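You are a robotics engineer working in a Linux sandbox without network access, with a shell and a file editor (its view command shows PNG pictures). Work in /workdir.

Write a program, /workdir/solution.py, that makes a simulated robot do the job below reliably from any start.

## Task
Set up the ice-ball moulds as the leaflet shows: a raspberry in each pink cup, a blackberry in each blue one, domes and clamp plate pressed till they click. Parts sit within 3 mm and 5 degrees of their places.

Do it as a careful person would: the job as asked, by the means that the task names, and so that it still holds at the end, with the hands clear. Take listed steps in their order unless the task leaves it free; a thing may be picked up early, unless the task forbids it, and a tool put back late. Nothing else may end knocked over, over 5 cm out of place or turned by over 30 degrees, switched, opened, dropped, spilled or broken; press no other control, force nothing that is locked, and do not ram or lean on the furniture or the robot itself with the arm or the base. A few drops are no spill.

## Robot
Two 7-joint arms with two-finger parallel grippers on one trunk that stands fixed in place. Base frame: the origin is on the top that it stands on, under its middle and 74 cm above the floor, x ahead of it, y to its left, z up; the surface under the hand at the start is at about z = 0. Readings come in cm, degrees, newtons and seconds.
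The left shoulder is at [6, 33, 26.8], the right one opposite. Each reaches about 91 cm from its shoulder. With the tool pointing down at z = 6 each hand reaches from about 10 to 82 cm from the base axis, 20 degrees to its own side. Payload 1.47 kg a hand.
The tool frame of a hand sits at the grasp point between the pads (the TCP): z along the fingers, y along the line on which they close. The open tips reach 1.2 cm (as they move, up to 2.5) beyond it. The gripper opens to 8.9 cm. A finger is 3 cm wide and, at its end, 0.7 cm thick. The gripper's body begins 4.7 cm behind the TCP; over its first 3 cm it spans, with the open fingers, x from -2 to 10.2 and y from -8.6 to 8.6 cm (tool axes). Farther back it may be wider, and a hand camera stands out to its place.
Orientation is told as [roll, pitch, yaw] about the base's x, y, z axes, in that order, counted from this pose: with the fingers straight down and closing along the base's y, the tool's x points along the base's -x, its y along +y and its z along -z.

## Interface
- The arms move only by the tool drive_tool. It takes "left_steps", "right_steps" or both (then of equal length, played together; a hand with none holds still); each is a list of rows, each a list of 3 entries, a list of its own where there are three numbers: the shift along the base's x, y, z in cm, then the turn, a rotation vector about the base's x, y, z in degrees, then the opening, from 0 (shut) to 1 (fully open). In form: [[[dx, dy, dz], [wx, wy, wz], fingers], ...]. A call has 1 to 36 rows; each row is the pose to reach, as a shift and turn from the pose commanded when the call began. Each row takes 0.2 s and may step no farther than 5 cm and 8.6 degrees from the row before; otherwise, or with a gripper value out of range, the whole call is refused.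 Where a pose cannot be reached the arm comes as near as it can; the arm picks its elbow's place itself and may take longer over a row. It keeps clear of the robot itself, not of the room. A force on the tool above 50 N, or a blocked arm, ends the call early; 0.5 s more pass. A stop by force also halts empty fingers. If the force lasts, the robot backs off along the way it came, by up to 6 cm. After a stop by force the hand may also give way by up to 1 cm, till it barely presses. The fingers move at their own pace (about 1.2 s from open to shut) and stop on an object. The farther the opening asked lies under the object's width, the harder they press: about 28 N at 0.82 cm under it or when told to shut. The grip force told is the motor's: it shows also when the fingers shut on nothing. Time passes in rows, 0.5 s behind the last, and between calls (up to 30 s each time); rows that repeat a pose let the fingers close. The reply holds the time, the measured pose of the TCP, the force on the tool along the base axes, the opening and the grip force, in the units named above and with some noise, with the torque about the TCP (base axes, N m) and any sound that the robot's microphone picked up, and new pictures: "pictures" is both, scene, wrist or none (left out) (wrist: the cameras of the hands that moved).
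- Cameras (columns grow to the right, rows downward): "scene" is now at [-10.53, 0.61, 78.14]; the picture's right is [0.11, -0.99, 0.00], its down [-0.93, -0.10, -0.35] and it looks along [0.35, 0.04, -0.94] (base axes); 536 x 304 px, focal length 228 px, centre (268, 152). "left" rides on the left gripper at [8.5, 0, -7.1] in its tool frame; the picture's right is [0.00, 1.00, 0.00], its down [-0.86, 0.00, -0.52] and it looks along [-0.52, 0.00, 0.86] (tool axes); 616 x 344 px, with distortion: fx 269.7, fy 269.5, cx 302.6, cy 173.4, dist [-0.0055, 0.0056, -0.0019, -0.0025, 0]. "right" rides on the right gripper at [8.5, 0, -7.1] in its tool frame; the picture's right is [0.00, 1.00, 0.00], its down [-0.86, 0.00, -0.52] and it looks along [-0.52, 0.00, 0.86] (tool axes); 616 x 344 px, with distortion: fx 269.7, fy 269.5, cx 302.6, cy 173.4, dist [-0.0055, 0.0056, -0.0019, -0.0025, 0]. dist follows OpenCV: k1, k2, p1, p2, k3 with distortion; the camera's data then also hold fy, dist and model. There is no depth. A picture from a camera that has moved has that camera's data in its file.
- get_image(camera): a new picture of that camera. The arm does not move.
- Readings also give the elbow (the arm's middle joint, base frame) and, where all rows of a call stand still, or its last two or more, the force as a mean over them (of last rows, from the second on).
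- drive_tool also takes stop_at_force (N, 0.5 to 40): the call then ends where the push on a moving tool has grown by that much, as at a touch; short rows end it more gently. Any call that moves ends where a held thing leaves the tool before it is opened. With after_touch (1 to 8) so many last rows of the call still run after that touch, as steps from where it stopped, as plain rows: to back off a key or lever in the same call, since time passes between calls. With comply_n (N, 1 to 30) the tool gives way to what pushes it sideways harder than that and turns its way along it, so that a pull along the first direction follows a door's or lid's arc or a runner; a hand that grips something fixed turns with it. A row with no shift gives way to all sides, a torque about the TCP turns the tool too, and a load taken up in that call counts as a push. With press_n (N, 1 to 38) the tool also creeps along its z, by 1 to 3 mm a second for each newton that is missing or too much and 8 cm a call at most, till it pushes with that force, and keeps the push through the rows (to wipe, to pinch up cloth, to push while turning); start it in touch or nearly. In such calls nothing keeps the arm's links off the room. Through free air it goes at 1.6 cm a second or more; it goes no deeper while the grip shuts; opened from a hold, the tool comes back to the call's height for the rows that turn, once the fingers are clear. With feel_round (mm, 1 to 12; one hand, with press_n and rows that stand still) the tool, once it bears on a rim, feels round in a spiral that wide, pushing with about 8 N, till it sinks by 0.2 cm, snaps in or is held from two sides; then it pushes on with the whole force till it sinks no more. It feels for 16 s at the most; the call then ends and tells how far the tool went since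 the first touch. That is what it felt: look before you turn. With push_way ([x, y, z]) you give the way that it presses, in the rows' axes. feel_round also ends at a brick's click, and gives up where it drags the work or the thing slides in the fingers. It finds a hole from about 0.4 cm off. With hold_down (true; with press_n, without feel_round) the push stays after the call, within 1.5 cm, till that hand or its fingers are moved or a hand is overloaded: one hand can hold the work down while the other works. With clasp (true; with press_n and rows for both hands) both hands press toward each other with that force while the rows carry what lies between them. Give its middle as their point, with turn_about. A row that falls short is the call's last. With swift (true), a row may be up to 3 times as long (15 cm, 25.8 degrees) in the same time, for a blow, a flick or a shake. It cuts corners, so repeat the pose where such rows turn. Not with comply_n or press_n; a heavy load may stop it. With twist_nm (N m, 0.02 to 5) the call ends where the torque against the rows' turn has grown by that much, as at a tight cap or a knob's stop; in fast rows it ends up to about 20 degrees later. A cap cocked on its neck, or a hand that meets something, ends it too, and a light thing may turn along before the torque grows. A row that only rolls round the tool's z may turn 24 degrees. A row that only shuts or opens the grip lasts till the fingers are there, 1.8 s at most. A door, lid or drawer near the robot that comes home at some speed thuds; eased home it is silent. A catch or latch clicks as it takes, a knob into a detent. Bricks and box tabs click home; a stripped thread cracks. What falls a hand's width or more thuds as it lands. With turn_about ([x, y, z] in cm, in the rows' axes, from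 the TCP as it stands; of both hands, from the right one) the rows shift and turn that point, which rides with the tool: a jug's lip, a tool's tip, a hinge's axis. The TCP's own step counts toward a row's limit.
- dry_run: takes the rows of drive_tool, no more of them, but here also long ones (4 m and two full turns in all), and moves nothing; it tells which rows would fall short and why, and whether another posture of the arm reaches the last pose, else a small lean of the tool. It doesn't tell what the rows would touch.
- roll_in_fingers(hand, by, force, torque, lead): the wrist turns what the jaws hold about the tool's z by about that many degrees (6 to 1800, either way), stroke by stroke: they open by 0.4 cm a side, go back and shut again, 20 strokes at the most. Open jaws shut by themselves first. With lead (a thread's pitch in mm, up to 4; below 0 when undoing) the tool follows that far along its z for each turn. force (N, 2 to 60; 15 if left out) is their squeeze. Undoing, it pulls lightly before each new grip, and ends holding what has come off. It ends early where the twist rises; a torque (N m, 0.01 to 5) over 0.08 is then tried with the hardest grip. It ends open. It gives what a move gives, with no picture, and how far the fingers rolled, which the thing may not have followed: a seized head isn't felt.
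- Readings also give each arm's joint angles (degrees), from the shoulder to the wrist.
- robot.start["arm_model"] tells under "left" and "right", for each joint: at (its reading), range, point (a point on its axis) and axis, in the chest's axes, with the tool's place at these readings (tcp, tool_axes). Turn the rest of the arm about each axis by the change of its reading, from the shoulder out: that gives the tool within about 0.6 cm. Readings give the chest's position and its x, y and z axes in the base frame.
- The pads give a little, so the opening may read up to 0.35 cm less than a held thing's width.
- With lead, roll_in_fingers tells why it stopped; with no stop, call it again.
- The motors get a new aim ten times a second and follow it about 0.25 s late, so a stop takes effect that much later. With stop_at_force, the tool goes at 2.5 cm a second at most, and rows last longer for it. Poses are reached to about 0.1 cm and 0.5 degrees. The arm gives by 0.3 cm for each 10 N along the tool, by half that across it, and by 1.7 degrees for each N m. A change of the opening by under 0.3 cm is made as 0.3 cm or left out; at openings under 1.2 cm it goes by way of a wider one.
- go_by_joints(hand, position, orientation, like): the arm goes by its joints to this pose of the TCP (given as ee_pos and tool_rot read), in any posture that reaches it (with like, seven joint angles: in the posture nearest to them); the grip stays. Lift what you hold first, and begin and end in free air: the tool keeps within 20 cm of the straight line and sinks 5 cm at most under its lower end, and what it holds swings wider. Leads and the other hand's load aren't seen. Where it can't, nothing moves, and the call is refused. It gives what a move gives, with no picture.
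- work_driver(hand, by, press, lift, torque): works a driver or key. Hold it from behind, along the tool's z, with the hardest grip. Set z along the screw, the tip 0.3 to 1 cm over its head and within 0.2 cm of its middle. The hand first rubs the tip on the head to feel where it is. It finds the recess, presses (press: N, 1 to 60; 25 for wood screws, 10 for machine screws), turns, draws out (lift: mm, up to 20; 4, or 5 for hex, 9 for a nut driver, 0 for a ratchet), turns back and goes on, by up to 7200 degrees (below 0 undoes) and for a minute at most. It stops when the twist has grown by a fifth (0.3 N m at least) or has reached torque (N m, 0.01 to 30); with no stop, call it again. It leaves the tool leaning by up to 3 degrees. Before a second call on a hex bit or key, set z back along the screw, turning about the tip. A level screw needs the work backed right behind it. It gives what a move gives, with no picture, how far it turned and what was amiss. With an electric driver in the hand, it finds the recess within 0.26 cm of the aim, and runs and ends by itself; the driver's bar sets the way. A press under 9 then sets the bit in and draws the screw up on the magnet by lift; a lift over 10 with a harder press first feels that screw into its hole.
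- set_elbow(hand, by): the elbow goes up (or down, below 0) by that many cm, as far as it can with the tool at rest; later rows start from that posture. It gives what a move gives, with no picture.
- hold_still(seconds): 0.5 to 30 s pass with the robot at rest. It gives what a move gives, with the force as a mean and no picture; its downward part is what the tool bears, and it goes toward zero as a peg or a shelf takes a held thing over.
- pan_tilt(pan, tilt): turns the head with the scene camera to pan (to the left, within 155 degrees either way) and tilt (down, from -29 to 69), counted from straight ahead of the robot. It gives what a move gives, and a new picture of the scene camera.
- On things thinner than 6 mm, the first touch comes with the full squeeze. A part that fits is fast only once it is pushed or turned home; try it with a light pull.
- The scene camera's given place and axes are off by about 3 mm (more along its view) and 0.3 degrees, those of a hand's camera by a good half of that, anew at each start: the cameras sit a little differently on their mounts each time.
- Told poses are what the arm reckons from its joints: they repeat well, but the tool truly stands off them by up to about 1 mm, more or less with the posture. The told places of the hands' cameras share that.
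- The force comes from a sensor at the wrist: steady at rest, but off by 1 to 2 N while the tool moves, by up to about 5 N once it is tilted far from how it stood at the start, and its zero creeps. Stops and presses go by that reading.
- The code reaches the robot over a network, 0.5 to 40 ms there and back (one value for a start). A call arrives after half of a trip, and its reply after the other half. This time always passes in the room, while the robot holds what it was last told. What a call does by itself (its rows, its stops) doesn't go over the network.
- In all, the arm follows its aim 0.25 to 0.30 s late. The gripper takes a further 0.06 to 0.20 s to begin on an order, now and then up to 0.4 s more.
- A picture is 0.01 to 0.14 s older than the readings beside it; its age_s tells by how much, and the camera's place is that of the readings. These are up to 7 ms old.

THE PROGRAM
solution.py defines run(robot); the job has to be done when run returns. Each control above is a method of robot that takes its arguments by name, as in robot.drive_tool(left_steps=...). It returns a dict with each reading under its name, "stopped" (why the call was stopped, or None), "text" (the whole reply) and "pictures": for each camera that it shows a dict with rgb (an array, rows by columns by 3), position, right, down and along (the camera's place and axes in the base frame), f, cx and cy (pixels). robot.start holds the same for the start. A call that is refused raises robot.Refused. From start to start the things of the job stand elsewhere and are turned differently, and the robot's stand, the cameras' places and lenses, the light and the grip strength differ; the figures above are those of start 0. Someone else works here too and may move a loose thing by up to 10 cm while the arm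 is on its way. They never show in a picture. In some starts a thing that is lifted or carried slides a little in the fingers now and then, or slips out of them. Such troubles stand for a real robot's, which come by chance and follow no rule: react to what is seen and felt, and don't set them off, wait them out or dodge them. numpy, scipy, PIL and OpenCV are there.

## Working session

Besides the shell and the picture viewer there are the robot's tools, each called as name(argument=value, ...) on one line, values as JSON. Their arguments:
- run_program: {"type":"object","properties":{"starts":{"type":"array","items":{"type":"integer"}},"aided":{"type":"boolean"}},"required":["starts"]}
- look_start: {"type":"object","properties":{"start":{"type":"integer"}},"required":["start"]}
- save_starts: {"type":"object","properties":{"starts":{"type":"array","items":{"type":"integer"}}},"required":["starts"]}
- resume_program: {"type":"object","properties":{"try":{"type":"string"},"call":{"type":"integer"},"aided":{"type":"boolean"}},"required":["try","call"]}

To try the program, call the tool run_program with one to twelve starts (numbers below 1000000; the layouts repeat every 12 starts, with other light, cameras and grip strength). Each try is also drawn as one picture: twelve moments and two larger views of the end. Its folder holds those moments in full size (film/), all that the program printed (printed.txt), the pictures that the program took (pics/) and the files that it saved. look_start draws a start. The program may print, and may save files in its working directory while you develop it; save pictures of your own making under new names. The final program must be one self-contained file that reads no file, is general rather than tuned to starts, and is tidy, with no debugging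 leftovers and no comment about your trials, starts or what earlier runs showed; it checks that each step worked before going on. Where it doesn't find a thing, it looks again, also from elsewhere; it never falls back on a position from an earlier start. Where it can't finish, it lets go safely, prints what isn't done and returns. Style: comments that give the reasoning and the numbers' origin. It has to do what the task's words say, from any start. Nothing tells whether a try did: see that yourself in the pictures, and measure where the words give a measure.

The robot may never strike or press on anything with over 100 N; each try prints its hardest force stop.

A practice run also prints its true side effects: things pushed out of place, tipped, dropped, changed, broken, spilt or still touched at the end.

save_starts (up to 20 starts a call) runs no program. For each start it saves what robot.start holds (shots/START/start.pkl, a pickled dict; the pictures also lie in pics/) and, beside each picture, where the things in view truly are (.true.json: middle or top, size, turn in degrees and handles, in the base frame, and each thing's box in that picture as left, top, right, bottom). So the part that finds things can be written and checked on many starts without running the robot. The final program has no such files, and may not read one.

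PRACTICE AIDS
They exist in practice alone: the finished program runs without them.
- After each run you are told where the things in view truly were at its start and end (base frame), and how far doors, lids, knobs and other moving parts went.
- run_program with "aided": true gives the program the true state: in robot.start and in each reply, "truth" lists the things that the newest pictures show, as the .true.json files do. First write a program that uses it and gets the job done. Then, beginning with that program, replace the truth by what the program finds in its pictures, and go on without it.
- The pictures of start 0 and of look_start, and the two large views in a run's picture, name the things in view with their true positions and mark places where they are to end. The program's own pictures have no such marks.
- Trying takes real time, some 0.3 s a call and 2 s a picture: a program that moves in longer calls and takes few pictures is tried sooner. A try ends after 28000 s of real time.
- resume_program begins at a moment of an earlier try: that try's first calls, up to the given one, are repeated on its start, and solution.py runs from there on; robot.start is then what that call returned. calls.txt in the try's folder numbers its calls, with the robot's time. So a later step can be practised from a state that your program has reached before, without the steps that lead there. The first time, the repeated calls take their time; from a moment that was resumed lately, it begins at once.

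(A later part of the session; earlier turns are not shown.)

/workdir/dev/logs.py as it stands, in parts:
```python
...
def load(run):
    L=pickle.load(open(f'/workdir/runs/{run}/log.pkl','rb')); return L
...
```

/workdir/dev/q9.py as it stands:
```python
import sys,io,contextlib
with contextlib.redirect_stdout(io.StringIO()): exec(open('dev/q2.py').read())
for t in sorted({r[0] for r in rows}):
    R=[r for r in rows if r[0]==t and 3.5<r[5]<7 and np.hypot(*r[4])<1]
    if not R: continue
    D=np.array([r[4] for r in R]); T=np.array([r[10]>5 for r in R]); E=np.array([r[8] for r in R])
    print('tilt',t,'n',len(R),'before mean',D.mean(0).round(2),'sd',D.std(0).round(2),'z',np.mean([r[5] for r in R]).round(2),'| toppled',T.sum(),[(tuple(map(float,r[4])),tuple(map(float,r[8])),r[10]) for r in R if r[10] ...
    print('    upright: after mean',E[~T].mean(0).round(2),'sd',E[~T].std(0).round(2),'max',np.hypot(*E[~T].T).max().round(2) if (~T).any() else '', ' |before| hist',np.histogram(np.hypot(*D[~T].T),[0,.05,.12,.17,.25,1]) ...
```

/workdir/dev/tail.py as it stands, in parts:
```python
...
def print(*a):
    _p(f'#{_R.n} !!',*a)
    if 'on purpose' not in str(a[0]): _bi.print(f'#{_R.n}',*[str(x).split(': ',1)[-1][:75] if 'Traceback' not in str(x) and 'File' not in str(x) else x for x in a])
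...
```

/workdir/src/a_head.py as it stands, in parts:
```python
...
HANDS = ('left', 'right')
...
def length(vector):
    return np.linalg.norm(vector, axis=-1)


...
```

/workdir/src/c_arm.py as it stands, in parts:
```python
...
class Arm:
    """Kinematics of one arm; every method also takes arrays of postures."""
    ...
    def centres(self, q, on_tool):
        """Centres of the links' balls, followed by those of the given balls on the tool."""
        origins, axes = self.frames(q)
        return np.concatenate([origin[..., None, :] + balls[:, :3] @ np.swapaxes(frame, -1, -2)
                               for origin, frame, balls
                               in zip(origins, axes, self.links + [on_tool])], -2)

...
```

run_program(starts=[96,97,98,99,100,101,102,103,104,105,106,107], aided=true)

```text
start 96: the program ran to its end; ended at 1019 s after 560 calls; force stops 0; side effects: none; picture: runs/053_start96/film.png
truly, at the start (base frame, cm): white mould tray middle [19.7, 9.5, 3.5], turned -84.0 degrees; pink mould cup middle [1.9, 20.1, 1.8], turned -62.0 degrees; pink mould cup middle [20.9, 28.3, 1.8], turned 10.0 degrees; large blackberry middle [29.0, 47.2, 1.6], turned 32.0 degrees; blue mould cup middle [36.2, 32.5, 1.8], turned -79.0 degrees; large blackberry middle [27.1, 52.0, 1.6], turned 82.0 degrees; frosted dome middle [15.3, -6.0, 2.3], turned -106.0 degrees; frosted dome middle [0.9, -9.8, 2.3], turned -123.0 degrees; frosted dome middle [27.1, -12.2, 2.3], turned 45.0 degrees; frosted dome middle [40.0, -11.6, 2.3], turned -178.0 degrees; teal clamp plate middle [32.7, -28.3, 1.7], turned -114.0 degrees; leaflet middle [54.6, 17.9, 13.3], turned -92.0 degrees; square berry dish middle [25.6, 48.7, 0.5],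 turned -68.0 degrees
truly, at the end (base frame, cm): white mould tray middle [18.3, 10.3, 3.5], turned -92.0 degrees; pink mould cup middle [14.1, 14.7, 2.2], turned -49.0 degrees; large raspberry middle [22.3, 50.1, 1.6], turned -68.0 degrees; pink mould cup middle [22.5, 5.8, 2.2], turned -35.0 degrees; blue mould cup middle [13.9, 6.1, 2.2], turned 130.0 degrees; large blackberry middle [29.0, 47.2, 1.6], turned 32.0 degrees; blue mould cup middle [22.8, 14.5, 2.2], turned 38.0 degrees; large blackberry middle [27.1, 52.0, 1.6], turned 82.0 degrees; frosted dome middle [15.3, -6.0, 2.3], turned -106.0 degrees; frosted dome middle [0.9, -9.8, 2.3], turned -123.0 degrees; frosted dome middle [27.1, -12.2, 2.3], turned 45.0 degrees; frosted dome middle [40.0, -11.6, 2.3], turned -178.0 degrees; teal clamp plate middle [32.7, -28.3, 1.7], turned -114.0 degrees; walnut sleeve middle [23.1, -75.5, 2.1], turned -90.0 degrees; walnut sleeve middle [17.1, -75.5, 2.1], turned -90.0 degrees; square berry dish middle [25.6, 48.7, 0.5], turned -68.0 degrees
#91 the blue cup is not where it was seen
#160 the blackberry is not where it was seen
#186 the blackberry is not where it was seen
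#213 the blackberry is not where it was seen
#240 the blackberry is not where it was seen
#267 the blackberry is not where it was seen
#295 the blackberry is not where it was seen
#321 the blackberry is not where it was seen
#348 the blackberry is not where it was seen
#374 the blackberry is not where it was seen
#401 the blackberry is not where it was seen
#427 the blackberry is not where it was seen
#453 the blackberry is not where it was seen
#479 the blackberry is not where it was seen
#505 the blackberry is not where it was seen
#531 the blackberry is not where it was seen
#557 the blackberry is not where it was seen
#557 blackberry, raspberry, blackberry, dome, dome, dome, dome, clamp plate.
#560 END t=1019 cpu 86

start 97: the program ran to its end; ended at 639 s after 384 calls; force stops 0; side effects: none; picture: runs/053_start97/film.png
truly, at the start (base frame, cm): white mould tray middle [34.5, -10.1, 3.5], turned 141.0 degrees; pink mould cup middle [20.8, 6.4, 1.8], turned 28.0 degrees; large raspberry middle [5.4, 16.9, 1.6], turned -68.0 degrees; pink mould cup middle [15.1, -25.6, 1.8], turned 107.0 degrees; large raspberry middle [7.3, 12.0, 1.6], turned -18.0 degrees; blue mould cup middle [-3.4, -18.0, 1.8], turned -45.0 degrees; large blackberry middle [12.2, 14.0, 1.6], turned 32.0 degrees; blue mould cup middle [12.2, -4.8, 1.8], turned 19.0 degrees; large blackberry middle [10.2, 18.8, 1.6], turned 82.0 degrees; frosted dome middle [34.4, -33.3, 2.3], turned 81.0 degrees; frosted dome middle [44.6, -30.2, 2.3], turned -57.0 degrees; frosted dome middle [48.1, -18.4, 2.3], turned -84.0 degrees; frosted dome middle [40.4, -50.3, 2.3], turned -4.0 degrees; teal clamp plate middle [58.2, -43.8, 1.7], turned 14.0 degrees; leaflet middle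 [50.2, 6.0, 13.3], turned -48.0 degrees
truly, at the end (base frame, cm): white mould tray middle [34.6, -10.1, 3.5], turned 141.0 degrees; pink mould cup middle [40.7, -9.4, 2.2], turned -26.0 degrees; pink mould cup middle [28.6, -10.7, 2.2], turned 144.0 degrees; large raspberry middle [40.7, -9.5, 2.3], turned 156.0 degrees; blue mould cup middle [35.3, -16.2, 2.2], turned 22.0 degrees; blue mould cup middle [34.0, -4.1, 2.2], turned 101.0 degrees; frosted dome middle [35.3, -16.2, 5.6], turned 28.0 degrees; frosted dome middle [34.0, -4.1, 5.6], turned -21.0 degrees; frosted dome middle [28.6, -10.7, 5.6], turned -109.0 degrees; frosted dome middle [40.7, -9.4, 5.6], turned 63.0 degrees; teal clamp plate middle [34.6, -10.1, 7.7], turned -129.0 degrees
#272 the dome is not between the fingers
#384 END t=639 cpu 40

start 98: the program ran to its end; ended at 615 s after 368 calls; force stops 0; side effects: none; picture: runs/053_start98/film.png
truly, at the start (base frame, cm): white mould tray middle [23.9, 5.4, 3.5], turned -96.0 degrees; pink mould cup middle [17.5, 21.4, 1.8], turned 161.0 degrees; pink mould cup middle [36.4, 30.9, 1.8], turned -80.0 degrees; large raspberry middle [31.6, 40.6, 1.6], turned -18.0 degrees; large blackberry middle [36.4, 42.5, 1.6], turned 32.0 degrees; blue mould cup middle [42.3, 17.8, 1.8], turned -123.0 degrees; large blackberry middle [34.5, 47.3, 1.6], turned 82.0 degrees; frosted dome middle [27.7, -8.9, 2.3], turned -86.0 degrees; frosted dome middle [29.6, -23.5, 2.3], turned 72.0 degrees; frosted dome middle [40.6, -20.1, 2.3], turned -94.0 degrees; frosted dome middle [38.9, -4.0, 2.3], turned -178.0 degrees; teal clamp plate middle [34.3, -39.7, 1.7], turned 116.0 degrees; square berry dish middle [33.0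, 43.9, 0.5], turned -68.0 degrees; leaflet middle [61.8, 14.8, 13.3], turned -102.0 degrees
truly, at the end (base frame, cm): white mould tray middle [23.9, 5.4, 3.5], turned -96.0 degrees; pink mould cup middle [20.2, 10.2, 2.2], turned -84.0 degrees; large raspberry middle [20.2, 10.1, 2.3], turned -12.0 degrees; pink mould cup middle [27.8, 0.8, 2.2], turned -129.0 degrees; large raspberry middle [27.8, 0.7, 2.1], turned -179.0 degrees; blue mould cup middle [19.3, 1.5, 2.2], turned 169.0 degrees; large blackberry middle [28.7, 9.1, 2.1], turned -41.0 degrees; blue mould cup middle [28.7, 9.3, 2.2], turned -129.0 degrees; large blackberry middle [19.3, 1.7, 2.2], turned 151.0 degrees; frosted dome middle [20.2, 10.2, 5.6], turned -76.0 degrees; frosted dome middle [19.3, 1.5, 5.6], turned 67.0 degrees; frosted dome middle [28.7, 9.3, 5.6], turned -54.0 degrees; frosted dome middle [27.8, 0.8, 5.6], turned 176.0 degrees; teal clamp plate middle [23.9, 5.4, 7.7], turned 174.0 degrees
#368 END t=615 cpu 35

start 99: the program ran to its end; ended at 706 s after 409 calls; force stops 0; side effects: none; picture: runs/053_start99/film.png
truly, at the start (base frame, cm): white mould tray middle [35.2, -18.2, 3.5], turned -47.0 degrees; pink mould cup middle [18.0, -10.7, 1.8], turned 40.0 degrees; large raspberry middle [5.8, 13.6, 1.6], turned -12.0 degrees; pink mould cup middle [10.6, -5.1, 1.8], turned -141.0 degrees; large raspberry middle [10.8, 12.5, 1.6], turned 38.0 degrees; blue mould cup middle [15.9, -26.4, 1.8], turned 48.0 degrees; large blackberry middle [11.9, 17.6, 1.6], turned 88.0 degrees; blue mould cup middle [23.3, 3.1, 1.8], turned -129.0 degrees; large blackberry middle [6.9, 18.7, 1.6], turned 138.0 degrees; frosted dome middle [64.4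, -30.9, 2.3], turned 125.0 degrees; frosted dome middle [28.4, -32.3, 2.3], turned -53.0 degrees; frosted dome middle [48.0, -31.6, 2.3], turned 158.0 degrees; frosted dome middle [60.8, -49.3, 2.3], turned -49.0 degrees; teal clamp plate middle [45.5, -62.9, 1.7], turned -90.0 degrees; leaflet middle [60.9, -1.7, 13.3], turned -52.0 degrees
truly, at the end (base frame, cm): white mould tray middle [35.3, -18.2, 3.5], turned -48.0 degrees; pink mould cup middle [41.4, -18.4, 2.2], turned 98.0 degrees; large raspberry middle [29.3, -17.9, 2.3], turned -76.0 degrees; pink mould cup middle [29.3, -17.9, 2.2], turned 114.0 degrees; large raspberry middle [41.7, -18.6, 2.2], turned 105.0 degrees; blue mould cup middle [35.1, -24.3, 2.2], turned -61.0 degrees; large blackberry middle [35.5, -12.0, 2.3], turned -2.0 degrees; blue mould cup middle [35.5, -12.1, 2.2], turned -54.0 degrees; large blackberry middle [35.1, -24.4, 2.3], turned -45.0 degrees; frosted dome middle [35.5, -12.1, 5.6], turned -147.0 degrees; frosted dome middle [29.3, -17.9, 5.6], turned -85.0 degrees; frosted dome middle [35.1, -24.3, 5.6], turned 153.0 degrees; frosted dome middle [41.4, -18.4, 5.6], turned -37.0 degrees; teal clamp plate middle [35.3, -18.2, 7.7], turned -138.0 degrees
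#258 the dome is not between the fingers
#379 the clamp plate does not go down into its place
#409 END t=706 cpu 51

start 100: the program ran to its end; ended at 616 s after 347 calls; force stops 0; side effects: none; picture: runs/053_start100/film.png
truly, at the start (base frame, cm): white mould tray middle [29.0, 16.1, 3.5], turned 91.0 degrees; pink mould cup middle [39.6, 47.8, 1.8], turned -86.0 degrees; large raspberry middle [23.5, 53.8, 1.6], turned -86.0 degrees; pink mould cup middle [28.2, 66.0, 1.8], turned -92.0 degrees; large raspberry middle [23.9, 48.6, 1.6], turned -36.0 degrees; large blackberry middle [29.1, 49.0, 1.6], turned 14.0 degrees; blue mould cup middle [34.4, 31.1, 1.8], turned -92.0 degrees; large blackberry middle [28.7, 54.2, 1.6], turned 64.0 degrees; frosted dome middle [12.6, -20.8, 2.3], turned 73.0 degrees; frosted dome middle [23.8, -2.2, 2.3], turned -101.0 degrees; frosted dome middle [21.8, -17.8, 2.3], turned 46.0 degrees; frosted dome middle [41.8, -1.8, 2.3], turned 3.0 degrees; teal clamp plate middle [36.4, -24.1, 1.7], turned -114.0 degrees; square berry dish middle [26.3, 51.4, 0.5], turned -86.0 degrees; leaflet middle [58.4, 27.7, 13.3], turned -98.0 degrees
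truly, at the end (base frame, cm): white mould tray middle [28.7, 17.0, 3.5], turned 89.0 degrees; pink mould cup middle [33.0, 12.6, 2.2], turned -158.0 degrees; pink mould cup middle [24.6, 21.3, 2.2], turned 161.0 degrees; large raspberry middle [33.0, 12.6, 2.3], turned -78.0 degrees; blue mould cup middle [24.5, 12.7, 2.2], turned 117.0 degrees; large blackberry middle [33.2, 21.1, 2.3], turned 121.0 degrees; blue mould cup middle [33.2, 21.1, 2.2], turned 26.0 degrees; frosted dome middle [24.5, 12.7, 5.6], turned -33.0 degrees; frosted dome middle [33.0, 12.6, 5.6], turned -72.0 degrees; frosted dome middle [24.6, 21.3, 5.6], turned -45.0 degrees; frosted dome middle [33.2, 21.1, 5.6], turned 32.0 degrees; teal clamp plate middle [28.7, 17.0, 7.7], turned -91.0 degrees; walnut sleeve middle [22.1, -70.5, 2.1], turned -90.0 degrees; walnut sleeve middle [28.1, -70.5, 2.1], turned -90.0 degrees; square berry dish middle [26.3, 51.4, 0.5], turned -86.0 degrees
#105 the right hand does not get there
#347 END t=616 cpu 45

start 101: the program ran to its end; ended at 621 s after 372 calls; force stops 0; side effects: none; picture: runs/053_start101/film.png
truly, at the start (base frame, cm): white mould tray middle [29.7, -16.6, 3.5], turned -45.0 degrees; pink mould cup middle [14.8, -25.2, 1.8], turned 5.0 degrees; pink mould cup middle [2.6, -12.0, 1.8], turned -49.0 degrees; blue mould cup middle [12.0, -6.5, 1.8], turned 52.0 degrees; blue mould cup middle [23.8, -2.9, 1.8], turned -52.0 degrees; frosted dome middle [35.7, -31.9, 2.3], turned -115.0 degrees; frosted dome middle [48.1, -32.3, 2.3], turned 147.0 degrees; frosted dome middle [53.5, -25.4, 2.3], turned 34.0 degrees; teal clamp plate middle [52.7, -54.7, 1.7], turned -80.0 degrees; leaflet middle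 [52.5, 5.0, 13.3], turned -36.0 degrees
truly, at the end (base frame, cm): white mould tray middle [29.7, -16.7, 3.5], turned -45.0 degrees; pink mould cup middle [23.7, -16.7, 2.2], turned 36.0 degrees; large raspberry middle [35.9, -16.7, 2.3], turned 103.0 degrees; pink mould cup middle [35.9, -16.7, 2.2], turned 56.0 degrees; large raspberry middle [23.6, -16.7, 2.3], turned -14.0 degrees; blue mould cup middle [29.7, -22.8, 2.2], turned 21.0 degrees; large blackberry middle [29.8, -22.8, 2.3], turned -125.0 degrees; blue mould cup middle [29.8, -10.7, 2.2], turned 22.0 degrees; large blackberry middle [29.8, -10.6, 2.3], turned 91.0 degrees; frosted dome middle [23.7, -16.7, 5.6], turned -146.0 degrees; frosted dome middle [29.7, -22.8, 5.6], turned -180.0 degrees; frosted dome middle [35.9, -16.7, 5.6], turned 176.0 degrees; frosted dome middle [29.8, -10.7, 5.6], turned 63.0 degrees; teal clamp plate middle [29.7, -16.7, 7.7], turned -45.0 degrees
#372 END t=621 cpu 36

start 102: the program ran to its end; ended at 664 s after 378 calls; force stops 1, the hardest at 54 N; side effects: none; picture: runs/053_start102/film.png
truly, at the start (base frame, cm): white mould tray middle [35.3, 14.4, 3.5], turned -39.0 degrees; pink mould cup middle [24.0, 31.7, 1.8], turned 105.0 degrees; large raspberry middle [53.6, 55.0, 1.6], turned -155.0 degrees; pink mould cup middle [54.3, 32.0, 1.8], turned -63.0 degrees; large raspberry middle [48.9, 52.7, 1.6], turned -105.0 degrees; blue mould cup middle [47.4, 25.3, 1.8], turned 67.0 degrees; large blackberry middle [51.1, 48.0, 1.6], turned -55.0 degrees; blue mould cup middle [31.7, 38.6, 1.8], turned -74.0 degrees; large blackberry middle [55.8, 50.3, 1.6], turned -5.0 degrees; frosted dome middle [14.5, -4.8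, 2.3], turned 53.0 degrees; frosted dome middle [12.6, 22.4, 2.3], turned 156.0 degrees; frosted dome middle [1.5, 13.8, 2.3], turned -21.0 degrees; frosted dome middle [21.6, 2.4, 2.3], turned 110.0 degrees; teal clamp plate middle [5.4, -13.7, 1.7], turned -54.0 degrees; square berry dish middle [52.4, 51.5, 0.5], turned -155.0 degrees; leaflet middle [60.9, 4.8, 13.3], turned -124.0 degrees
truly, at the end (base frame, cm): white mould tray middle [35.7, 14.6, 3.5], turned -41.0 degrees; pink mould cup middle [35.4, 20.6, 2.2], turned -161.0 degrees; pink mould cup middle [36.3, 8.5, 2.2], turned -102.0 degrees; large raspberry middle [36.2, 8.6, 2.1], turned -13.0 degrees; blue mould cup middle [41.9, 15.0, 2.2], turned 57.0 degrees; large blackberry middle [41.8, 15.0, 2.1], turned -100.0 degrees; blue mould cup middle [29.7, 14.2, 2.2], turned 36.0 degrees; frosted dome middle [41.9, 15.0, 5.6], turned 105.0 degrees; frosted dome middle [29.7, 14.2, 5.6], turned 130.0 degrees; frosted dome middle [35.4, 20.6, 5.6], turned -62.0 degrees; frosted dome middle [36.3, 8.5, 5.6], turned 128.0 degrees; teal clamp plate middle [35.7, 14.6, 7.7], turned -41.0 degrees
#299 the right arm was stopped on its way: stopped (right hand): the force on th
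#378 END t=664 cpu 39

start 103: the program ran to its end; ended at 662 s after 392 calls; force stops 0; side effects: none; picture: runs/053_start103/film.png
truly, at the start (base frame, cm): white mould tray middle [29.0, -7.6, 3.5], turned 79.0 degrees; pink mould cup middle [18.8, 36.1, 1.8], turned -120.0 degrees; pink mould cup middle [11.2, -11.0, 1.8], turned -77.0 degrees; blue mould cup middle [49.3, 8.8, 1.8], turned -68.0 degrees; large blackberry middle [29.2, 18.9, 1.6], turned 10.0 degrees; blue mould cup middle [3.4, 20.4, 1.8], turned -121.0 degrees; large blackberry middle [29.2, 24.1, 1.6], turned 60.0 degrees; frosted dome middle [25.7, -24.6, 2.3], turned 120.0 degrees; frosted dome middle [35.6, -23.8, 2.3], turned 171.0 degrees; frosted dome middle [36.2, -51.8, 2.3], turned -36.0 degrees; leaflet middle [59.1, -24.1, 13.3], turned -69.0 degrees; square berry dish middle [26.6, 21.5, 0.5], turned -90.0 degrees
truly, at the end (base frame, cm): white mould tray middle [29.0, -7.7, 3.5], turned 79.0 degrees; pink mould cup middle [25.6, -2.7, 2.2], turned 19.0 degrees; large raspberry middle [32.5, -13.0, 2.2], turned 101.0 degrees; pink mould cup middle [32.4, -12.7, 2.2], turned -44.0 degrees; large raspberry middle [25.7, -2.7, 2.3], turned -65.0 degrees; blue mould cup middle [34.1, -4.4, 2.2], turned -80.0 degrees; large blackberry middle [24.2, -11.1, 2.1], turned 168.0 degrees; blue mould cup middle [24.0, -11.1, 2.2], turned 155.0 degrees; large blackberry middle [33.9, -4.6, 2.2], turned -41.0 degrees; frosted dome middle [34.1, -4.4, 5.6], turned 154.0 degrees; frosted dome middle [24.0, -11.1, 5.6], turned 92.0 degrees; frosted dome middle [25.6, -2.7, 5.6], turned 84.0 degrees; frosted dome middle [32.4, -12.7, 5.6], turned -3.0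 degrees; teal clamp plate middle [29.0, -7.7, 7.7], turned -101.0 degrees
#294 the dome is not between the fingers
#299 the dome is not where it was seen
#392 END t=662 cpu 43

start 104: the program ran to its end; ended at 641 s after 380 calls; force stops 0; side effects: none; picture: runs/053_start104/film.png
truly, at the start (base frame, cm): white mould tray middle [37.2, 15.3, 3.5], turned -49.0 degrees; pink mould cup middle [31.1, 54.4, 1.8], turned 160.0 degrees; large raspberry middle [55.2, 49.6, 1.6], turned -135.0 degrees; pink mould cup middle [28.9, 33.7, 1.8], turned 108.0 degrees; large raspberry middle [51.5, 45.9, 1.6], turned -85.0 degrees; blue mould cup middle [62.0, 36.4, 1.8], turned -100.0 degrees; large blackberry middle [55.2, 42.2, 1.6], turned -35.0 degrees; blue mould cup middle [43.7, 34.7, 1.8], turned 10.0 degrees; large blackberry middle [58.9, 45.9, 1.6], turned 15.0 degrees; frosted dome middle [17.5, 5.8, 2.3], turned -114.0 degrees; frosted dome middle [11.2, 15.4, 2.3], turned 59.0 degrees; frosted dome middle [25.5, -3.6, 2.3], turned -30.0 degrees; frosted dome middle [23.3, 26.2, 2.3], turned 146.0 degrees; teal clamp plate middle [10.3, -15.0, 1.7], turned -79.0 degrees; leaflet middle [54.5, 0.4, 13.3], turned -132.0 degrees; square berry dish middle [55.2, 45.9, 0.5], turned -135.0 degrees
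truly, at the end (base frame, cm): white mould tray middle [37.2, 15.4, 3.5], turned -49.0 degrees; pink mould cup middle [36.8, 9.3, 2.2], turned 35.0 degrees; pink mould cup middle [37.7, 21.5, 2.2], turned -167.0 degrees; large raspberry middle [36.8, 9.3, 2.3], turned -169.0 degrees; blue mould cup middle [31.2, 16.0, 2.2], turned 135.0 degrees; large blackberry middle [43.7, 15.0, 2.2], turned -118.0 degrees; blue mould cup middle [43.3, 15.0, 2.2], turned 7.0 degrees; frosted dome middle [43.3, 15.0, 5.6], turned -89.0 degrees; frosted dome middle [31.2, 16.0, 5.6], turned 70.0 degrees; frosted dome middle [36.8, 9.3, 5.6], turned -4.0 degrees; frosted dome middle [37.7, 21.5, 5.6], turned 157.0 degrees; teal clamp plate middle [37.2, 15.4, 7.7], turned -49.0 degrees
#272 the dome is not between the fingers
#277 the dome is not where it was seen
#380 END t=641 cpu 47

start 105: the program ran to its end; ended at 799 s after 417 calls; force stops 0; side effects: none; picture: runs/053_start105/film.png
truly, at the start (base frame, cm): white mould tray middle [24.6, -9.6, 3.5], turned -52.0 degrees; pink mould cup middle [9.4, 15.5, 1.8], turned -77.0 degrees; large raspberry middle [-7.1, 12.8, 1.6], turned -45.0 degrees; pink mould cup middle [11.9, 3.0, 1.8], turned 21.0 degrees; large raspberry middle [-3.5, 9.1, 1.6], turned 5.0 degrees; large blackberry middle [0.2, 12.8, 1.6], turned 55.0 degrees; blue mould cup middle [-9.5, 26.5, 1.8], turned 36.0 degrees; large blackberry middle [-3.5, 16.5, 1.6], turned 105.0 degrees; frosted dome middle [13.8, -23.1, 2.3], turned 134.0 degrees; frosted dome middle [39.5, -32.2, 2.3], turned 122.0 degrees; frosted dome middle [41.2, -48.3, 2.3], turned 105.0 degrees; frosted dome middle [33.6, -23.0, 2.3], turned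 -73.0 degrees; teal clamp plate middle [64.6, -35.2, 1.7], turned 11.0 degrees; leaflet middle [52.3, 2.4, 13.3], turned -36.0 degrees
truly, at the end (base frame, cm): white mould tray middle [24.6, -9.5, 3.5], turned -52.0 degrees; pink mould cup middle [30.6, -10.2, 2.2], turned -99.0 degrees; large raspberry middle [30.6, -10.1, 2.3], turned 130.0 degrees; pink mould cup middle [18.7, -8.8, 2.2], turned 74.0 degrees; large raspberry middle [18.7, -8.7, 2.2], turned -144.0 degrees; blue mould cup middle [23.9, -15.6, 2.2], turned -116.0 degrees; large blackberry middle [23.9, -15.5, 2.3], turned 26.0 degrees; blue mould cup middle [25.5, -3.6, 2.2], turned 59.0 degrees; frosted dome middle [23.9, -15.6, 5.6], turned 156.0 degrees; frosted dome middle [30.6, -10.2, 5.6], turned 144.0 degrees; frosted dome middle [25.5, -3.6, 5.6], turned 173.0 degrees; frosted dome middle [18.7, -8.8, 5.6], turned -111.0 degrees; teal clamp plate middle [24.6, -9.5, 7.7], turned 38.0 degrees
#177 no free way was found for the right arm
#301 the dome does not go down into its place
#417 END t=799 cpu 62

start 106: the program ran to its end; ended at 651 s after 375 calls; force stops 0; side effects: none; picture: runs/053_start106/film.png
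truly, at the start (base frame, cm): white mould tray middle [32.2, -14.8, 3.5], turned 88.0 degrees; pink mould cup middle [29.0, 1.0, 1.8], turned 139.0 degrees; large raspberry middle [23.5, 27.3, 1.6], turned -89.0 degrees; pink mould cup middle [17.6, 4.9, 1.8], turned -122.0 degrees; blue mould cup middle [43.1, 17.0, 1.8], turned -92.0 degrees; blue mould cup middle [13.0, 16.0, 1.8], turned -164.0 degrees; frosted dome middle [15.7, -21.4, 2.3], turned 19.0 degrees; frosted dome middle [44.4, -31.6, 2.3], turned 3.0 degrees; frosted dome middle [26.2, -29.7, 2.3], turned -59.0 degrees; leaflet middle [62.6, -18.8, 13.3], turned -101.0 degrees
truly, at the end (base frame, cm): white mould tray middle [32.2, -14.8, 3.5], turned 88.0 degrees; pink mould cup middle [36.4, -19.1, 2.2], turned 152.0 degrees; large raspberry middle [28.5, -10.3, 2.2], turned -60.0 degrees; pink mould cup middle [28.1, -10.3, 2.2], turned 73.0 degrees; large raspberry middle [36.5, -19.2, 2.1], turned 20.0 degrees; blue mould cup middle [36.7, -10.6, 2.2], turned -33.0 degrees; large blackberry middle [36.8, -10.5, 2.3], turned 41.0 degrees; blue mould cup middle [27.9, -19.0, 2.2], turned 150.0 degrees; large blackberry middle [27.9, -19.0, 2.3], turned -34.0 degrees; frosted dome middle [27.9, -19.0, 5.6], turned -72.0 degrees; frosted dome middle [36.4, -19.1, 5.6], turned -13.0 degrees; frosted dome middle [36.7, -10.6, 5.6], turned -60.0 degrees; frosted dome middle [28.1, -10.3, 5.6], turned -16.0 degrees; teal clamp plate middle [32.2, -14.8, 7.7], turned 88.0 degrees
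#375 END t=651 cpu 41

start 107: the program ran to its end; ended at 611 s after 367 calls; force stops 0; side effects: none; picture: runs/053_start107/film.png
truly, at the start (base frame, cm): white mould tray middle [42.5, 17.9, 3.5], turned 131.0 degrees; pink mould cup middle [36.4, 38.7, 1.8], turned -127.0 degrees; large raspberry middle [59.9, 48.6, 1.6], turned -158.0 degrees; pink mould cup middle [39.5, 62.0, 1.8], turned 30.0 degrees; large raspberry middle [55.1, 46.7, 1.6], turned -108.0 degrees; blue mould cup middle [57.5, 25.8, 1.8], turned 31.0 degrees; large blackberry middle [57.1, 41.9, 1.6], turned -58.0 degrees; blue mould cup middle [41.5, 51.1, 1.8], turned -151.0 degrees; large blackberry middle [61.9, 43.8, 1.6], turned -8.0 degrees; frosted dome middle [26.7, 23.5, 2.3], turned 54.0 degrees; frosted dome middle [15.7, 18.1, 2.3], turned -139.0 degrees; frosted dome middle [27.6, 6.5, 2.3], turned -105.0 degrees; frosted dome middle [20.8, -8.8, 2.3], turned -97.0 degrees; teal clamp plate middle [1.0, -16.5, 1.7], turned -52.0 degrees; leaflet middle [57.3, -2.4, 13.3], turned -143.0 degrees; square berry dish middle [58.5, 45.3, 0.5], turned -158.0 degrees
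truly, at the end (base frame, cm): white mould tray middle [42.5, 18.0, 3.5], turned 131.0 degrees; pink mould cup middle [42.1, 11.9, 2.2], turned 124.0 degrees; pink mould cup middle [43.0, 24.1, 2.2], turned 10.0 degrees; large raspberry middle [42.1, 12.0, 2.3], turned 179.0 degrees; blue mould cup middle [36.5, 18.5, 2.2], turned -80.0 degrees; large blackberry middle [48.6, 17.5, 2.3], turned -94.0 degrees; blue mould cup middle [48.6, 17.5, 2.2], turned 174.0 degrees; frosted dome middle [43.0, 24.1, 5.6], turned 35.0 degrees; frosted dome middle [36.5, 18.5, 5.6], turned -53.0 degrees; frosted dome middle [42.1, 11.9, 5.6], turned -94.0 degrees; frosted dome middle [48.6, 17.5, 5.6], turned -41.0 degrees; teal clamp plate middle [42.5, 18.0, 7.7], turned 41.0 degrees
#367 END t=611 cpu 34
```

```bash
cd /workdir; python3 dev/q9.py 053 2>/dev/null | cut -c1-700; python3 dev/q10.py 053; echo; grep -v "fit fingers" runs/053_start96/detail.txt | awk '/=== blackberry/{p=1} p' | head -24 | cut -c1-330; echo; grep -v "fit fingers" runs/053_start102/detail.txt | grep -B14 -A10 "#299 !!" | cut -c1-200; python3 dev/logs.py 053_start102 show 294 301 | cut -c1-200
```

```text
tilt 35 n 40 before mean [-0.01 -0.01] sd [0.09 0.07] z 4.94 | toppled 14 [((0.0, 0.0), (0.1, 0.1), 94), ((0.0, 0.1), (0.1, 0.1), 94), ((-0.2, -0.2), (0.0, -0.2), 115), ((0.0, 0.0), (-0.3, 0.1), 64), ((-0.1, 0.0), (0.2, 0.1), 64), ((0.0, -0.1), (-0.4, -0.1), 76), ((0.1, -0.0), (0.0, 0.0), 64), ((0.0, 0.0), (0.2, 0.1), 65), ((0.0, 0.0), (0.1, -0.0), 94), ((-0.0, 0.1), (0.1, -0.3), 86), ((0.0, 0.0), (-0.2, -0.5), 136), ((0.0, 0.0), (-0.1, 0.2), 87), ((-0.2, -0.1), (-0.0, 0.1), 111), ((0.0, -0.1), (-0.3, 0.0), 80)]
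    upright: after mean [-0.03  0.01] sd [0.07 0.06] max 0.14  |before| hist [ 7  6 11  2  0]  toppled [6 6 0 1 1]
tilt 45 n 5 before mean [ 0.08 -0.02] sd [0.07 0.04] z 4.92 | toppled 5 [((0.0, 0.0), (0.1, -0.0), 180), ((0.1, -0.1), (-0.1, 0.1), 119), ((0.0, 0.0), (0.1, 0.2), 96), ((0.1, 0.0), (0.4, -0.1), 64), ((0.2, 0.0), (-0.3, 0.1), 82)]
    upright: after mean [nan nan] sd [nan nan] max   |before| hist [0 0 0 0 0]  toppled [2 1 1 1 0]
tilt 35 40 corner x,y,h mean [0.22 0.02 0.88] sd [0.08 0.07 0.07] widths [1.95 1.96 2.05 2.12]
tilt 45 5 corner x,y,h mean [-0.04  0.04  0.91] sd [0.05 0.08 0.05] widths [1.95 1.97 2.04 2.1 ]

#147 t=288 === blackberry [-4.3  4.3  1.1]
     #148 fit tray 0.89 s3 d[0.49 0.15 0.  ] dyaw -0.3 err [0.56 0.14 0.05] yaw 0.1
     #153 fit tray 0.75 s5 d[-0.02 -0.08  0.  ] dyaw 0.1 err [ 0.05 -0.09  0.05] yaw 0.4
  #153 survey done; missing [] [('dome', 40.2, -11.5, 0.61, 0.4), ('clamp plate', 33.2, -28.3, 0.76, 1.4), ('raspberry', 22.2, 50.3, 0.82, 0.3), ('blackberry', 27.3, 52.0, 0.84, 0.4), ('blackberry', 29.2, 47.2, 0.83, 0.4), ('dome', 0.8, -9.9, 0.87, 1.4), ('dome', 27.2, -12.4, 0.84, 1.2), ('dome', 15.4, -6.0, 0.79, 0.7)]
  #153 choose right [29.2 47.2  0.4] score 0.83 cost 1.9 tilt 35 [ 65.  46.   9.  79.  14.  23. -33.] err [ 0.23  0.   -0.05]
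  #156 route 3
#160 !! blackberry: the blackberry is not where it was seen
     #161 fit tray 0.91 s3 d[0.47 0.13 0.  ] dyaw -0.4 err [0.54 0.12 0.05] yaw -0.1
     #164 fit tray 0.70 s6 d[ 0.03 -0.12  0.  ] dyaw 0.0 err [ 0.1  -0.13  0.05] yaw 0.4
     #170 fit tray 1.00 s5 d[-0.04  0.14  0.  ] dyaw -0.7 err [0.06 0.02 0.05] yaw -0.3
     #173 fit tray 0.72 s7 d[-0.02  0.05  0.  ] dyaw -0.2 err [ 0.08 -0.07  0.05] yaw 0.2
     #180 fit tray 0.83 s3 d[-0.19 -0.14  0.  ] dyaw -0.2 err [-0.11 -0.21  0.05] yaw 0.1
  #180 survey done; missing [] [('raspberry', 22.2, 50.3, 0.82, 0.3), ('dome', 40.1, -11.6, 0.63, 0.3), ('dome', 27.3, -12.2, 0.45, 0.3), ('dome', 1.0, -9.9, 0.82, 0.5), ('dome', 15.4, -6.1, 0.81, 0.4), ('clamp plate', 32.7, -28.3, 0.82, 0.3), ('blackberry', 27.3, 52.3, 0.83, 0.5), ('blackberry', 29.3, 47.5, 0.83, 0.5)]
  #180 choose right [29.3 47.5  0.4] score 0.83 cost 2.2 tilt 35 [ 65.  47.   9.  78.  14.  23. -32.] err [ 0.27  0.34 -0.05]
#186 !! blackberry: the blackberry is not where it was seen
     #187 fit tray 0.91 s3 d[0.47 0.2  0.  ] dyaw -0.3 err [0.55 0.12 0.05] yaw -0.1
     #190 fit tray 0.70 s6 d[ 0.04 -0.01  0.  ] dyaw 0.0 err [ 0.12 -0.08  0.05] yaw 0.3
     #196 fit tray 0.96 s5 d[-0.23  0.01  0.  ] dyaw 1.0 err [-0.11 -0.07  0.05] yaw 1.3
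     #199 fit tray 0.72 s7 d[-0.06 -0.01  0.  ] dyaw 0.0 err [ 0.06 -0.09  0.05] yaw 0.3
     #207 fit tray 0.86 s3 d[-0.09 -0.04  0.  ] dyaw -0.6 err [-0.03 -0.13  0.05] yaw -0.3
  #207 survey done; missing [] [('raspberry', 22.2, 50.3, 0.82, 0.3), ('dome', 40.1, -11.6, 0.63, 0.3), ('dome', 1.0, -9.9, 0.82, 0.5), ('dome', 27.3, -12.2, 0.44, 0.3), ('dome', 15.3, -6.1, 0.81, 0.4), ('clamp plate', 32.7, -28.3, 0.82, 0.3), ('blackberry', 29.3, 47.6, 0.83, 0.5), ('blackberry', 27.4, 52.3, 0.82, 0.5)]
  #207 choose right [29.3 47.6  0.4] score 0.83 cost 2.2 tilt 35 [ 65.  47.   9.  78.  14.  23. -32.] err [ 0.35  0.36 -0.05]
#213 !! blackberry: the blackberry is not where it was seen
     #214 fit tray 0.90 s3 d[0.48 0.21 0.  ] dyaw -0.4 err [0.55 0.12 0.05] yaw -0.1

     #284 fit tray 0.75 s10 d[ 0.03 -0.1   0.  ] dyaw -0.1 err [0.04 0.03 0.05] yaw 0.7
     #284 inhand true-believed (tool) [ 0.06  0.02 -0.04] tilt 0
     #287 fit tray 0.69 s12 d[0.02 0.04 0.  ] dyaw 0.1 err [0.05 0.07 0.05] yaw 0.8
     #287 inhand true-believed (tool) [0.1  0.11 0.03] tilt 0
   #289 drive  [41.79, 15.03, 8.79] F [-0.5, 0.4, 1.3] w 2.16 stopped=stopped in row 12 (left hand): touch; the 
     #289 gentle dome True over 0.12
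   #290 drive 10 [41.91, 15.04, 8.78] F [-1.8, 0.6, 8.7] w 2.16
   #291 drive 16 [41.96, 15.02, 8.76] F [-2.4, 1.4, 14.3] w 2.16
   #292 drive 22 [41.95, 14.98, 8.64] F [-6.6, 3.6, 21.7] w 2.16 heard=snap
     #296 fit tray 0.69 s11 d[-0.02 -0.05  0.  ] dyaw -0.1 err [-0.06  0.02  0.05] yaw 0.7
#296 t=520 === dome [-4.3 -4.3  3.3]
  #296 choose right [ 1.2 13.8  0. ] score 0.86 cost 1.7 tilt 0 [ 53.   8.  44. 124.  -7.  50.  -4.] err [-0.27 -0.03  0.  ]
  #298 route 3
   #299 go_by  [6.01, -63.05, 42.08] F [-0.3, -0.3, -0.5] w 4.4 stopped=stopped (right hand): the force on the tool passed its limit at 54 N (the readings are fro POSTURE off 34cm like [-74. -50.  -3.
#299 !! dome: the right arm was stopped on its way: stopped (right hand): the force on the tool passed its limit at 54 N (the readings are from after the stop); the commanded pose is now the measured 
  #299 choose right [ 1.2 13.8  0. ] score 0.86 cost 1.6 tilt 0 [ 53.   8.  44. 124.  -7.  50.  -4.] err [-0.27 -0.03  0.  ]
  #300 route 3
     #304 fit tray 0.72 s6 d[ 0.28 -0.12  0.  ] dyaw -0.3 err [ 0.21 -0.1   0.05] yaw 0.4
     #304 fit dome 0.89 s11 d[-0.04 -0.08  0.  ] err [ 0.08 -0.06  0.  ]
     #307 fit dome 0.63 s17 d[-0.03  0.04  0.  ] err [ 0.05 -0.03  0.  ]
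     #308 closed ask 1.27 2.21 27.5 True
  #309 route 3
     #313 fit tray 0.79 s10 d[ 0.14 -0.15  0.  ] dyaw -0.8 err [ 0.08 -0.14  0.05] yaw -0.1
     #313 inhand true-believed (tool) [ 0.07 -0.09 -0.  ] tilt 0
     #316 fit tray 0.65 s12 d[-0.01  0.03  0.  ] dyaw -0.0 err [ 0.07 -0.11  0.05] yaw -0.1
294 drive l t517.7 rows 4 d[-0.07  0.    5.94] ask 3.46 {} -> [41.6, 15.12, 13.61] F [-0.2, 0.1, 0.5] w 3.44 0.0  
295 drive l t519.2 rows 1 d[0. 0. 0.] ask 8.88 {} -> [41.63, 15.13, 13.63] F [0.1, 0.3, 0.5] w 8.88 0.1  
296 drive l t520.0 rows 1 d[0. 0. 0.] ask 8.88 {'pictures': 'wrist'} -> [41.63, 15.13, 13.63] F [0.0, 0.3, 0.8] w 8.88 0.1  
297 go_by l t523.9  {} -> [21.1, 65.36, 39.04] F [-0.2, 0.1, 0.4] w 8.88 0.1  
298 drive r t526.6 rows 1 d[0. 0. 0.] ask 4.40 {} -> [-6.23, -66.57, 39.01] F [-0.5, -0.3, -0.1] w 4.4 0.1  
299 go_by r t529.2  {} -> [6.01, -63.05, 42.08] F [-0.3, -0.3, -0.5] w 4.4 0.0  stopped (right hand): the force on the tool passed its limit at 54 N (
300 drive r t530.6 rows 1 d[0. 0. 0.] ask 4.40 {} -> [5.9, -63.03, 42.06] F [-1.0, 0.7, 0.7] w 4.4 0.1  
301 go_by r t532.5  {} -> [5.65, -44.42, 51.47] F [-0.6, -0.3, -0.2] w 4.4 0.0  
```

```bash
cd /workdir; cat > /tmp/f.py <<'EOF'
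exec(open('dev/logs.py').read().split("if __name__=='__main__' and len")[0])
L=load('053_start102')
for n in (298,299,301,302,303): print(n,L[n][0],np.round(L[n][1].get('like',[])),np.round(L[n][1].get('position',[])),'->',L[n][2]['right_joint angles'],L[n][2]['right_ee_pos'],L[n][2]['time_s'])
print(L[299][2]['stopped']); print({k:v for k,v in L[299][2].items() if k not in('pictures','truth') and 'left' not in k})
L=load('053_start96')
for n in range(154,161): print(n,L[n][0],L[n][2]['right_ee_pos'],L[n][2]['right_tool_rot'],L[n][2]['right_gripper_width'])
print([(t['name'],t['centre']) for t in L[160][2]['truth']])
EOF
python3 /tmp/f.py; python3 dev/logs.py 053_start96 pics 2 1 160 186; grep -v "fit fingers" runs/053_start96/detail.txt | grep -n "fit tray" | awk '{print $2,$(NF-6),$(NF-5),$(NF-4),$(NF-3),$(NF-2),$(NF-1),$NF}' | head -0; grep "drive\|gentle\|!!" runs/053_start96/detail.txt | head -16 | cut -c1-190
```

```text
298 drive_tool [] [] -> [-105.9, -21.9, -3.2, 111.8, -1.1, 90.2, 1.2] [-6.23, -66.57, 39.01] 526.6
299 go_by_joints [-74. -50.  -3.  83.  -2. 146.   1.] [  4. -35.  58.] -> [-80.1, -29.7, -0.7, 112.9, -10.8, 99.2, -8.0] [6.01, -63.05, 42.08] 529.2
301 go_by_joints [-62. -50.  -0. 104. -13. 129. -19.] [  6. -44.  51.] -> [-60.0, -50.2, -0.8, 104.1, -13.8, 129.3, -17.3] [5.65, -44.42, 51.47] 532.5
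302 go_by_joints [ 11. -28.  31. 123.  -9.  88.  -6.] [ 32. -14.  34.] -> [11.2, -28.2, 31.6, 123.4, -8.8, 88.5, -6.4] [32.06, -14.16, 33.63] 534.8
303 go_by_joints [ 53.   8.  44. 124.  -7.  50.  -4.] [ 1. 14. 15.] -> [52.4, 8.6, 44.6, 123.6, -7.9, 50.9, -3.2] [1.17, 13.79, 14.63] 536.3
stopped (right hand): the force on the tool passed its limit at 54 N (the readings are from after the stop); the commanded pose is now the measured one
{'stopped': 'stopped (right hand): the force on the tool passed its limit at 54 N (the readings are from after the stop); the commanded pose is now the measured one', 'time_s': 529.2, 'right_ee_pos': [6.01, -63.05, 42.08], 'right_tool_rot': [10.0, -3.6, 105.5], 'right_ft_force': [-0.3, -0.3, -0.5], 'right_moment': [0.06, 0.01, 0.01], 'right_gripper_width': 4.4, 'right_finger_force': 0.0, 'right_joint angles': [-80.1, -29.7, -0.7, 112.9, -10.8, 99.2, -8.0], 'right_elbow': [4.29, -23.19, 54.81], 'chest position': [0.02, -0.01, 26.79], 'chest axes': [[1.0, 0.0003, -0.0001], [-0.0003, 1.0, 0.0001], [0.0001, -0.0001, 1.0]], 'head pan, tilt': [0.0, 66.1], 'stops so far': '1, the hardest at 54 N', 'stopped (right hand)': 'the force on the tool passed its limit at 54 N (the readings are from after the stop); the commanded pose is now the measured one'}
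154 go_by_joints [21.08, -65.37, 39.01] [-0.1, 0.2, 115.0] 8.88
155 drive_tool [21.08, -65.37, 39.0] [-0.1, 0.2, 115.0] 3.68
156 go_by_joints [61.64, -35.52, 36.18] [-1.5, 17.1, -170.4] 3.68
157 go_by_joints [57.84, 12.19, 32.33] [0.2, 29.2, -117.2] 3.68
158 go_by_joints [36.38, 35.4, 23.44] [-1.3, 34.9, -96.2] 3.68
159 go_by_joints [29.3, 40.35, 13.58] [0.1, 34.9, -90.1] 3.68
160 drive_tool [29.19, 40.35, 13.58] [0.1, 34.9, -90.1] 3.68
[('white mould tray', [18.3, 10.3, 3.5]), ('pink mould cup', [14.1, 14.7, 2.2]), ('large raspberry', [22.3, 50.1, 1.6]), ('pink mould cup', [22.5, 5.8, 2.2]), ('large raspberry', [22.7, 5.6, 2.2]), ('blue mould cup', [13.9, 6.1, 2.2]), ('large blackberry', [29.0, 47.2, 1.6]), ('blue mould cup', [22.8, 14.5, 2.2]), ('large blackberry', [27.1, 52.0, 1.6]), ('frosted dome', [15.3, -6.0, 2.3]), ('frosted dome', [0.9, -9.8, 2.3]), ('frosted dome', [27.1, -12.2, 2.3]), ('frosted dome', [40.0, -11.6, 2.3]), ('teal clamp plate', [32.7, -28.3, 1.7]), ('square berry dish', [25.6, 48.7, 0.5]), ('leaflet', [54.6, 17.9, 13.3])]
   #30 drive  [24.39, 5.73, 4.17] F [0.7, -0.2, 0.2] w 5.76 stopped=stopped in row 16 (right hand): touch; the
     #30 gentle pink cup True over -0.03
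   #50 drive  [23.44, 14.22, 4.98] F [0.5, 0.0, 0.3] w 5.8 stopped=stopped in row 11 (right hand): touch; the
     #50 gentle blue cup True over 0.77
   #51 drive  [23.44, 14.22, 4.98] F [0.6, 0.0, 0.3] w 5.8 stopped=stopped in row 3 (right hand): touch; the 
     #51 gentle blue cup True over 0.77
   #52 drive 8 [22.88, 14.08, 4.8] F [-1.6, -5.4, 9.3] w 5.8 FEEL [-0.56, -0.16, -0.16]
   #56 drive  [23.36, 14.29, 4.8] F [0.3, 0.1, 0.4] w 5.8 stopped=stopped in row 12 (right hand): touch; the
     #56 gentle blue cup True over 0.59
   #57 drive  [23.36, 14.29, 4.8] F [0.3, 0.0, 0.5] w 5.8 stopped=stopped in row 3 (right hand): touch; the 
     #57 gentle blue cup True over 0.59
   #58 drive 8 [22.72, 14.44, 4.67] F [-3.8, 0.0, 6.0] w 5.76 FEEL [-0.62, 0.14, -0.14]
   #79 drive  [14.25, 14.72, 4.18] F [0.6, -0.2, 0.3] w 5.8 stopped=stopped in row 16 (right hand): touch; the
     #79 gentle pink cup True over -0.01
#91 !! blue cup: the blue cup is not where it was seen
   #107 drive  [14.21, 6.37, 4.3] F [0.5, -0.1, 1.2] w 5.8 stopped=stopped in row 16 (left hand): touch; the 
```

View /workdir/view/a.png

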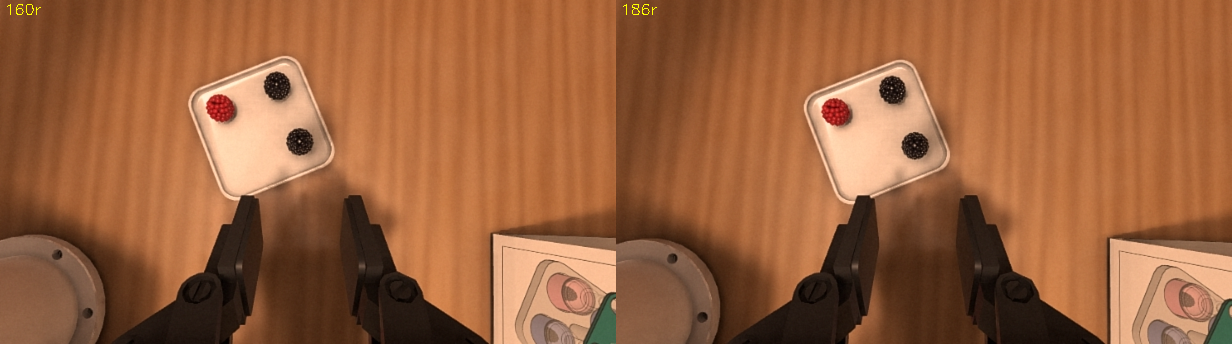

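```bash
cd /workdir; cat > dev/g1.py <<'EOF'
"""go_by_joints: how far the reached posture was from `like`"""
exec(open('dev/logs.py').read().split("if __name__=='__main__' and len")[0])
import glob,pickle
R=[]
for run in sorted(g for a in sys.argv[1:] for g in glob.glob(f'runs/{a}_*')):
    L=load(run[5:]); st=L[0][2]; arms={h:Arm(st,h) for h in HANDS}; last=st
    for n,(name,kw,rep) in enumerate(L):
        if name=='go_by_joints':
            h=kw['hand']; a=arms[h]; like=np.array(kw['like']); q0=np.array(last[h+'_joint angles'])
            if isinstance(rep,str): R.append((run[5:],n,h,q0*a.sign,like*a.sign,None,-1,None,np.array(kw['position'])-a.shoulder))
            else:
                q=np.array(rep[h+'_joint angles']); c=a.centres(np.array([q,like]),np.zeros((1,4)))
                R.append((run[5:],n,h,q0*a.sign,like*a.sign,q*a.sign,length(c[0]-c[1]).max(),rep['stopped'],np.array(kw['position'])-a.shoulder))
        if not isinstance(rep,str): last=rep
pickle.dump(R,open('/tmp/g1.pkl','wb'))
d=np.array([r[6] for r in R]); print(len(R),'refused',(d<0).sum(),np.histogram(d,[0,1,2,4,6,10,20,99])[0])
for r in sorted(R,key=lambda r:-r[6]):
    if r[6]>5 and not (r[7] and 'left the tool' in r[7]): print(r[0][:3],r[0][9:],r[1],r[2][0],f'{r[6]:.0f}','like',r[4].round().astype(int),'off',(r[5]-r[4]).round().astype(int),'step',int(np.abs(r[4]-r[3]).max()),'r',round(length(r[8][:2])),'z',round(r[8][2]),(r[7] or '')[20:45])
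EOF
python3 dev/g1.py 034 035 037 045 051 053 | cut -c1-160 | head -40
```

```text
5711 refused 40 [5123  437   94    8    2    3    4]
034 35 313 r 44 like [-98 -50  -6  81  -2 146  -7] off [164   1  12  -2   4   6 175] step 55 r 3 z 32 
053 102 299 r 34 like [-74 -50  -3  83  -2 146   1] off [ -6  20   3  29  -9 -47  -9] step 55 r 2 z 31 : the force on the tool p
045 69 552 l 26 like [-74 -38  -3 123 -68  29  47] off [-87  -7  37 -26 -55 -69  88] step 91 r 46 z 37 
034 28 193 l 24 like [  4 -22   6 111  68  23 -85] off [111 -21 -56 -28  43 -68 -86] step 96 r 54 z 36 
045 69 455 l 18 like [-82 -30   1 148  -6 -70  -8] off [ -29  -29   19   -4  175  114 -149] step 115 r 37 z 41 
045 61 53 l 16 like [ 79 -49   1  64   3 164 -45] off [-40   1  -8   1 -15  -3 -60] step 73 r 10 z 34 
051 90 60 r 9 like [-62 -49  -4  89   0 137  25] off [-24   1   3   0   4   0 -20] step 47 r 6 z 30 
037 49 53 l 7 like [ 79 -49   1  64   4 164 -46] off [17  0  3  1  6 -2 25] step 73 r 9 z 34 
045 60 87 l 5 like [-41   1   4 145 135 -46 -52] off [ 37   0 -37   0   1   1  -1] step 72 r 30 z -14 
```

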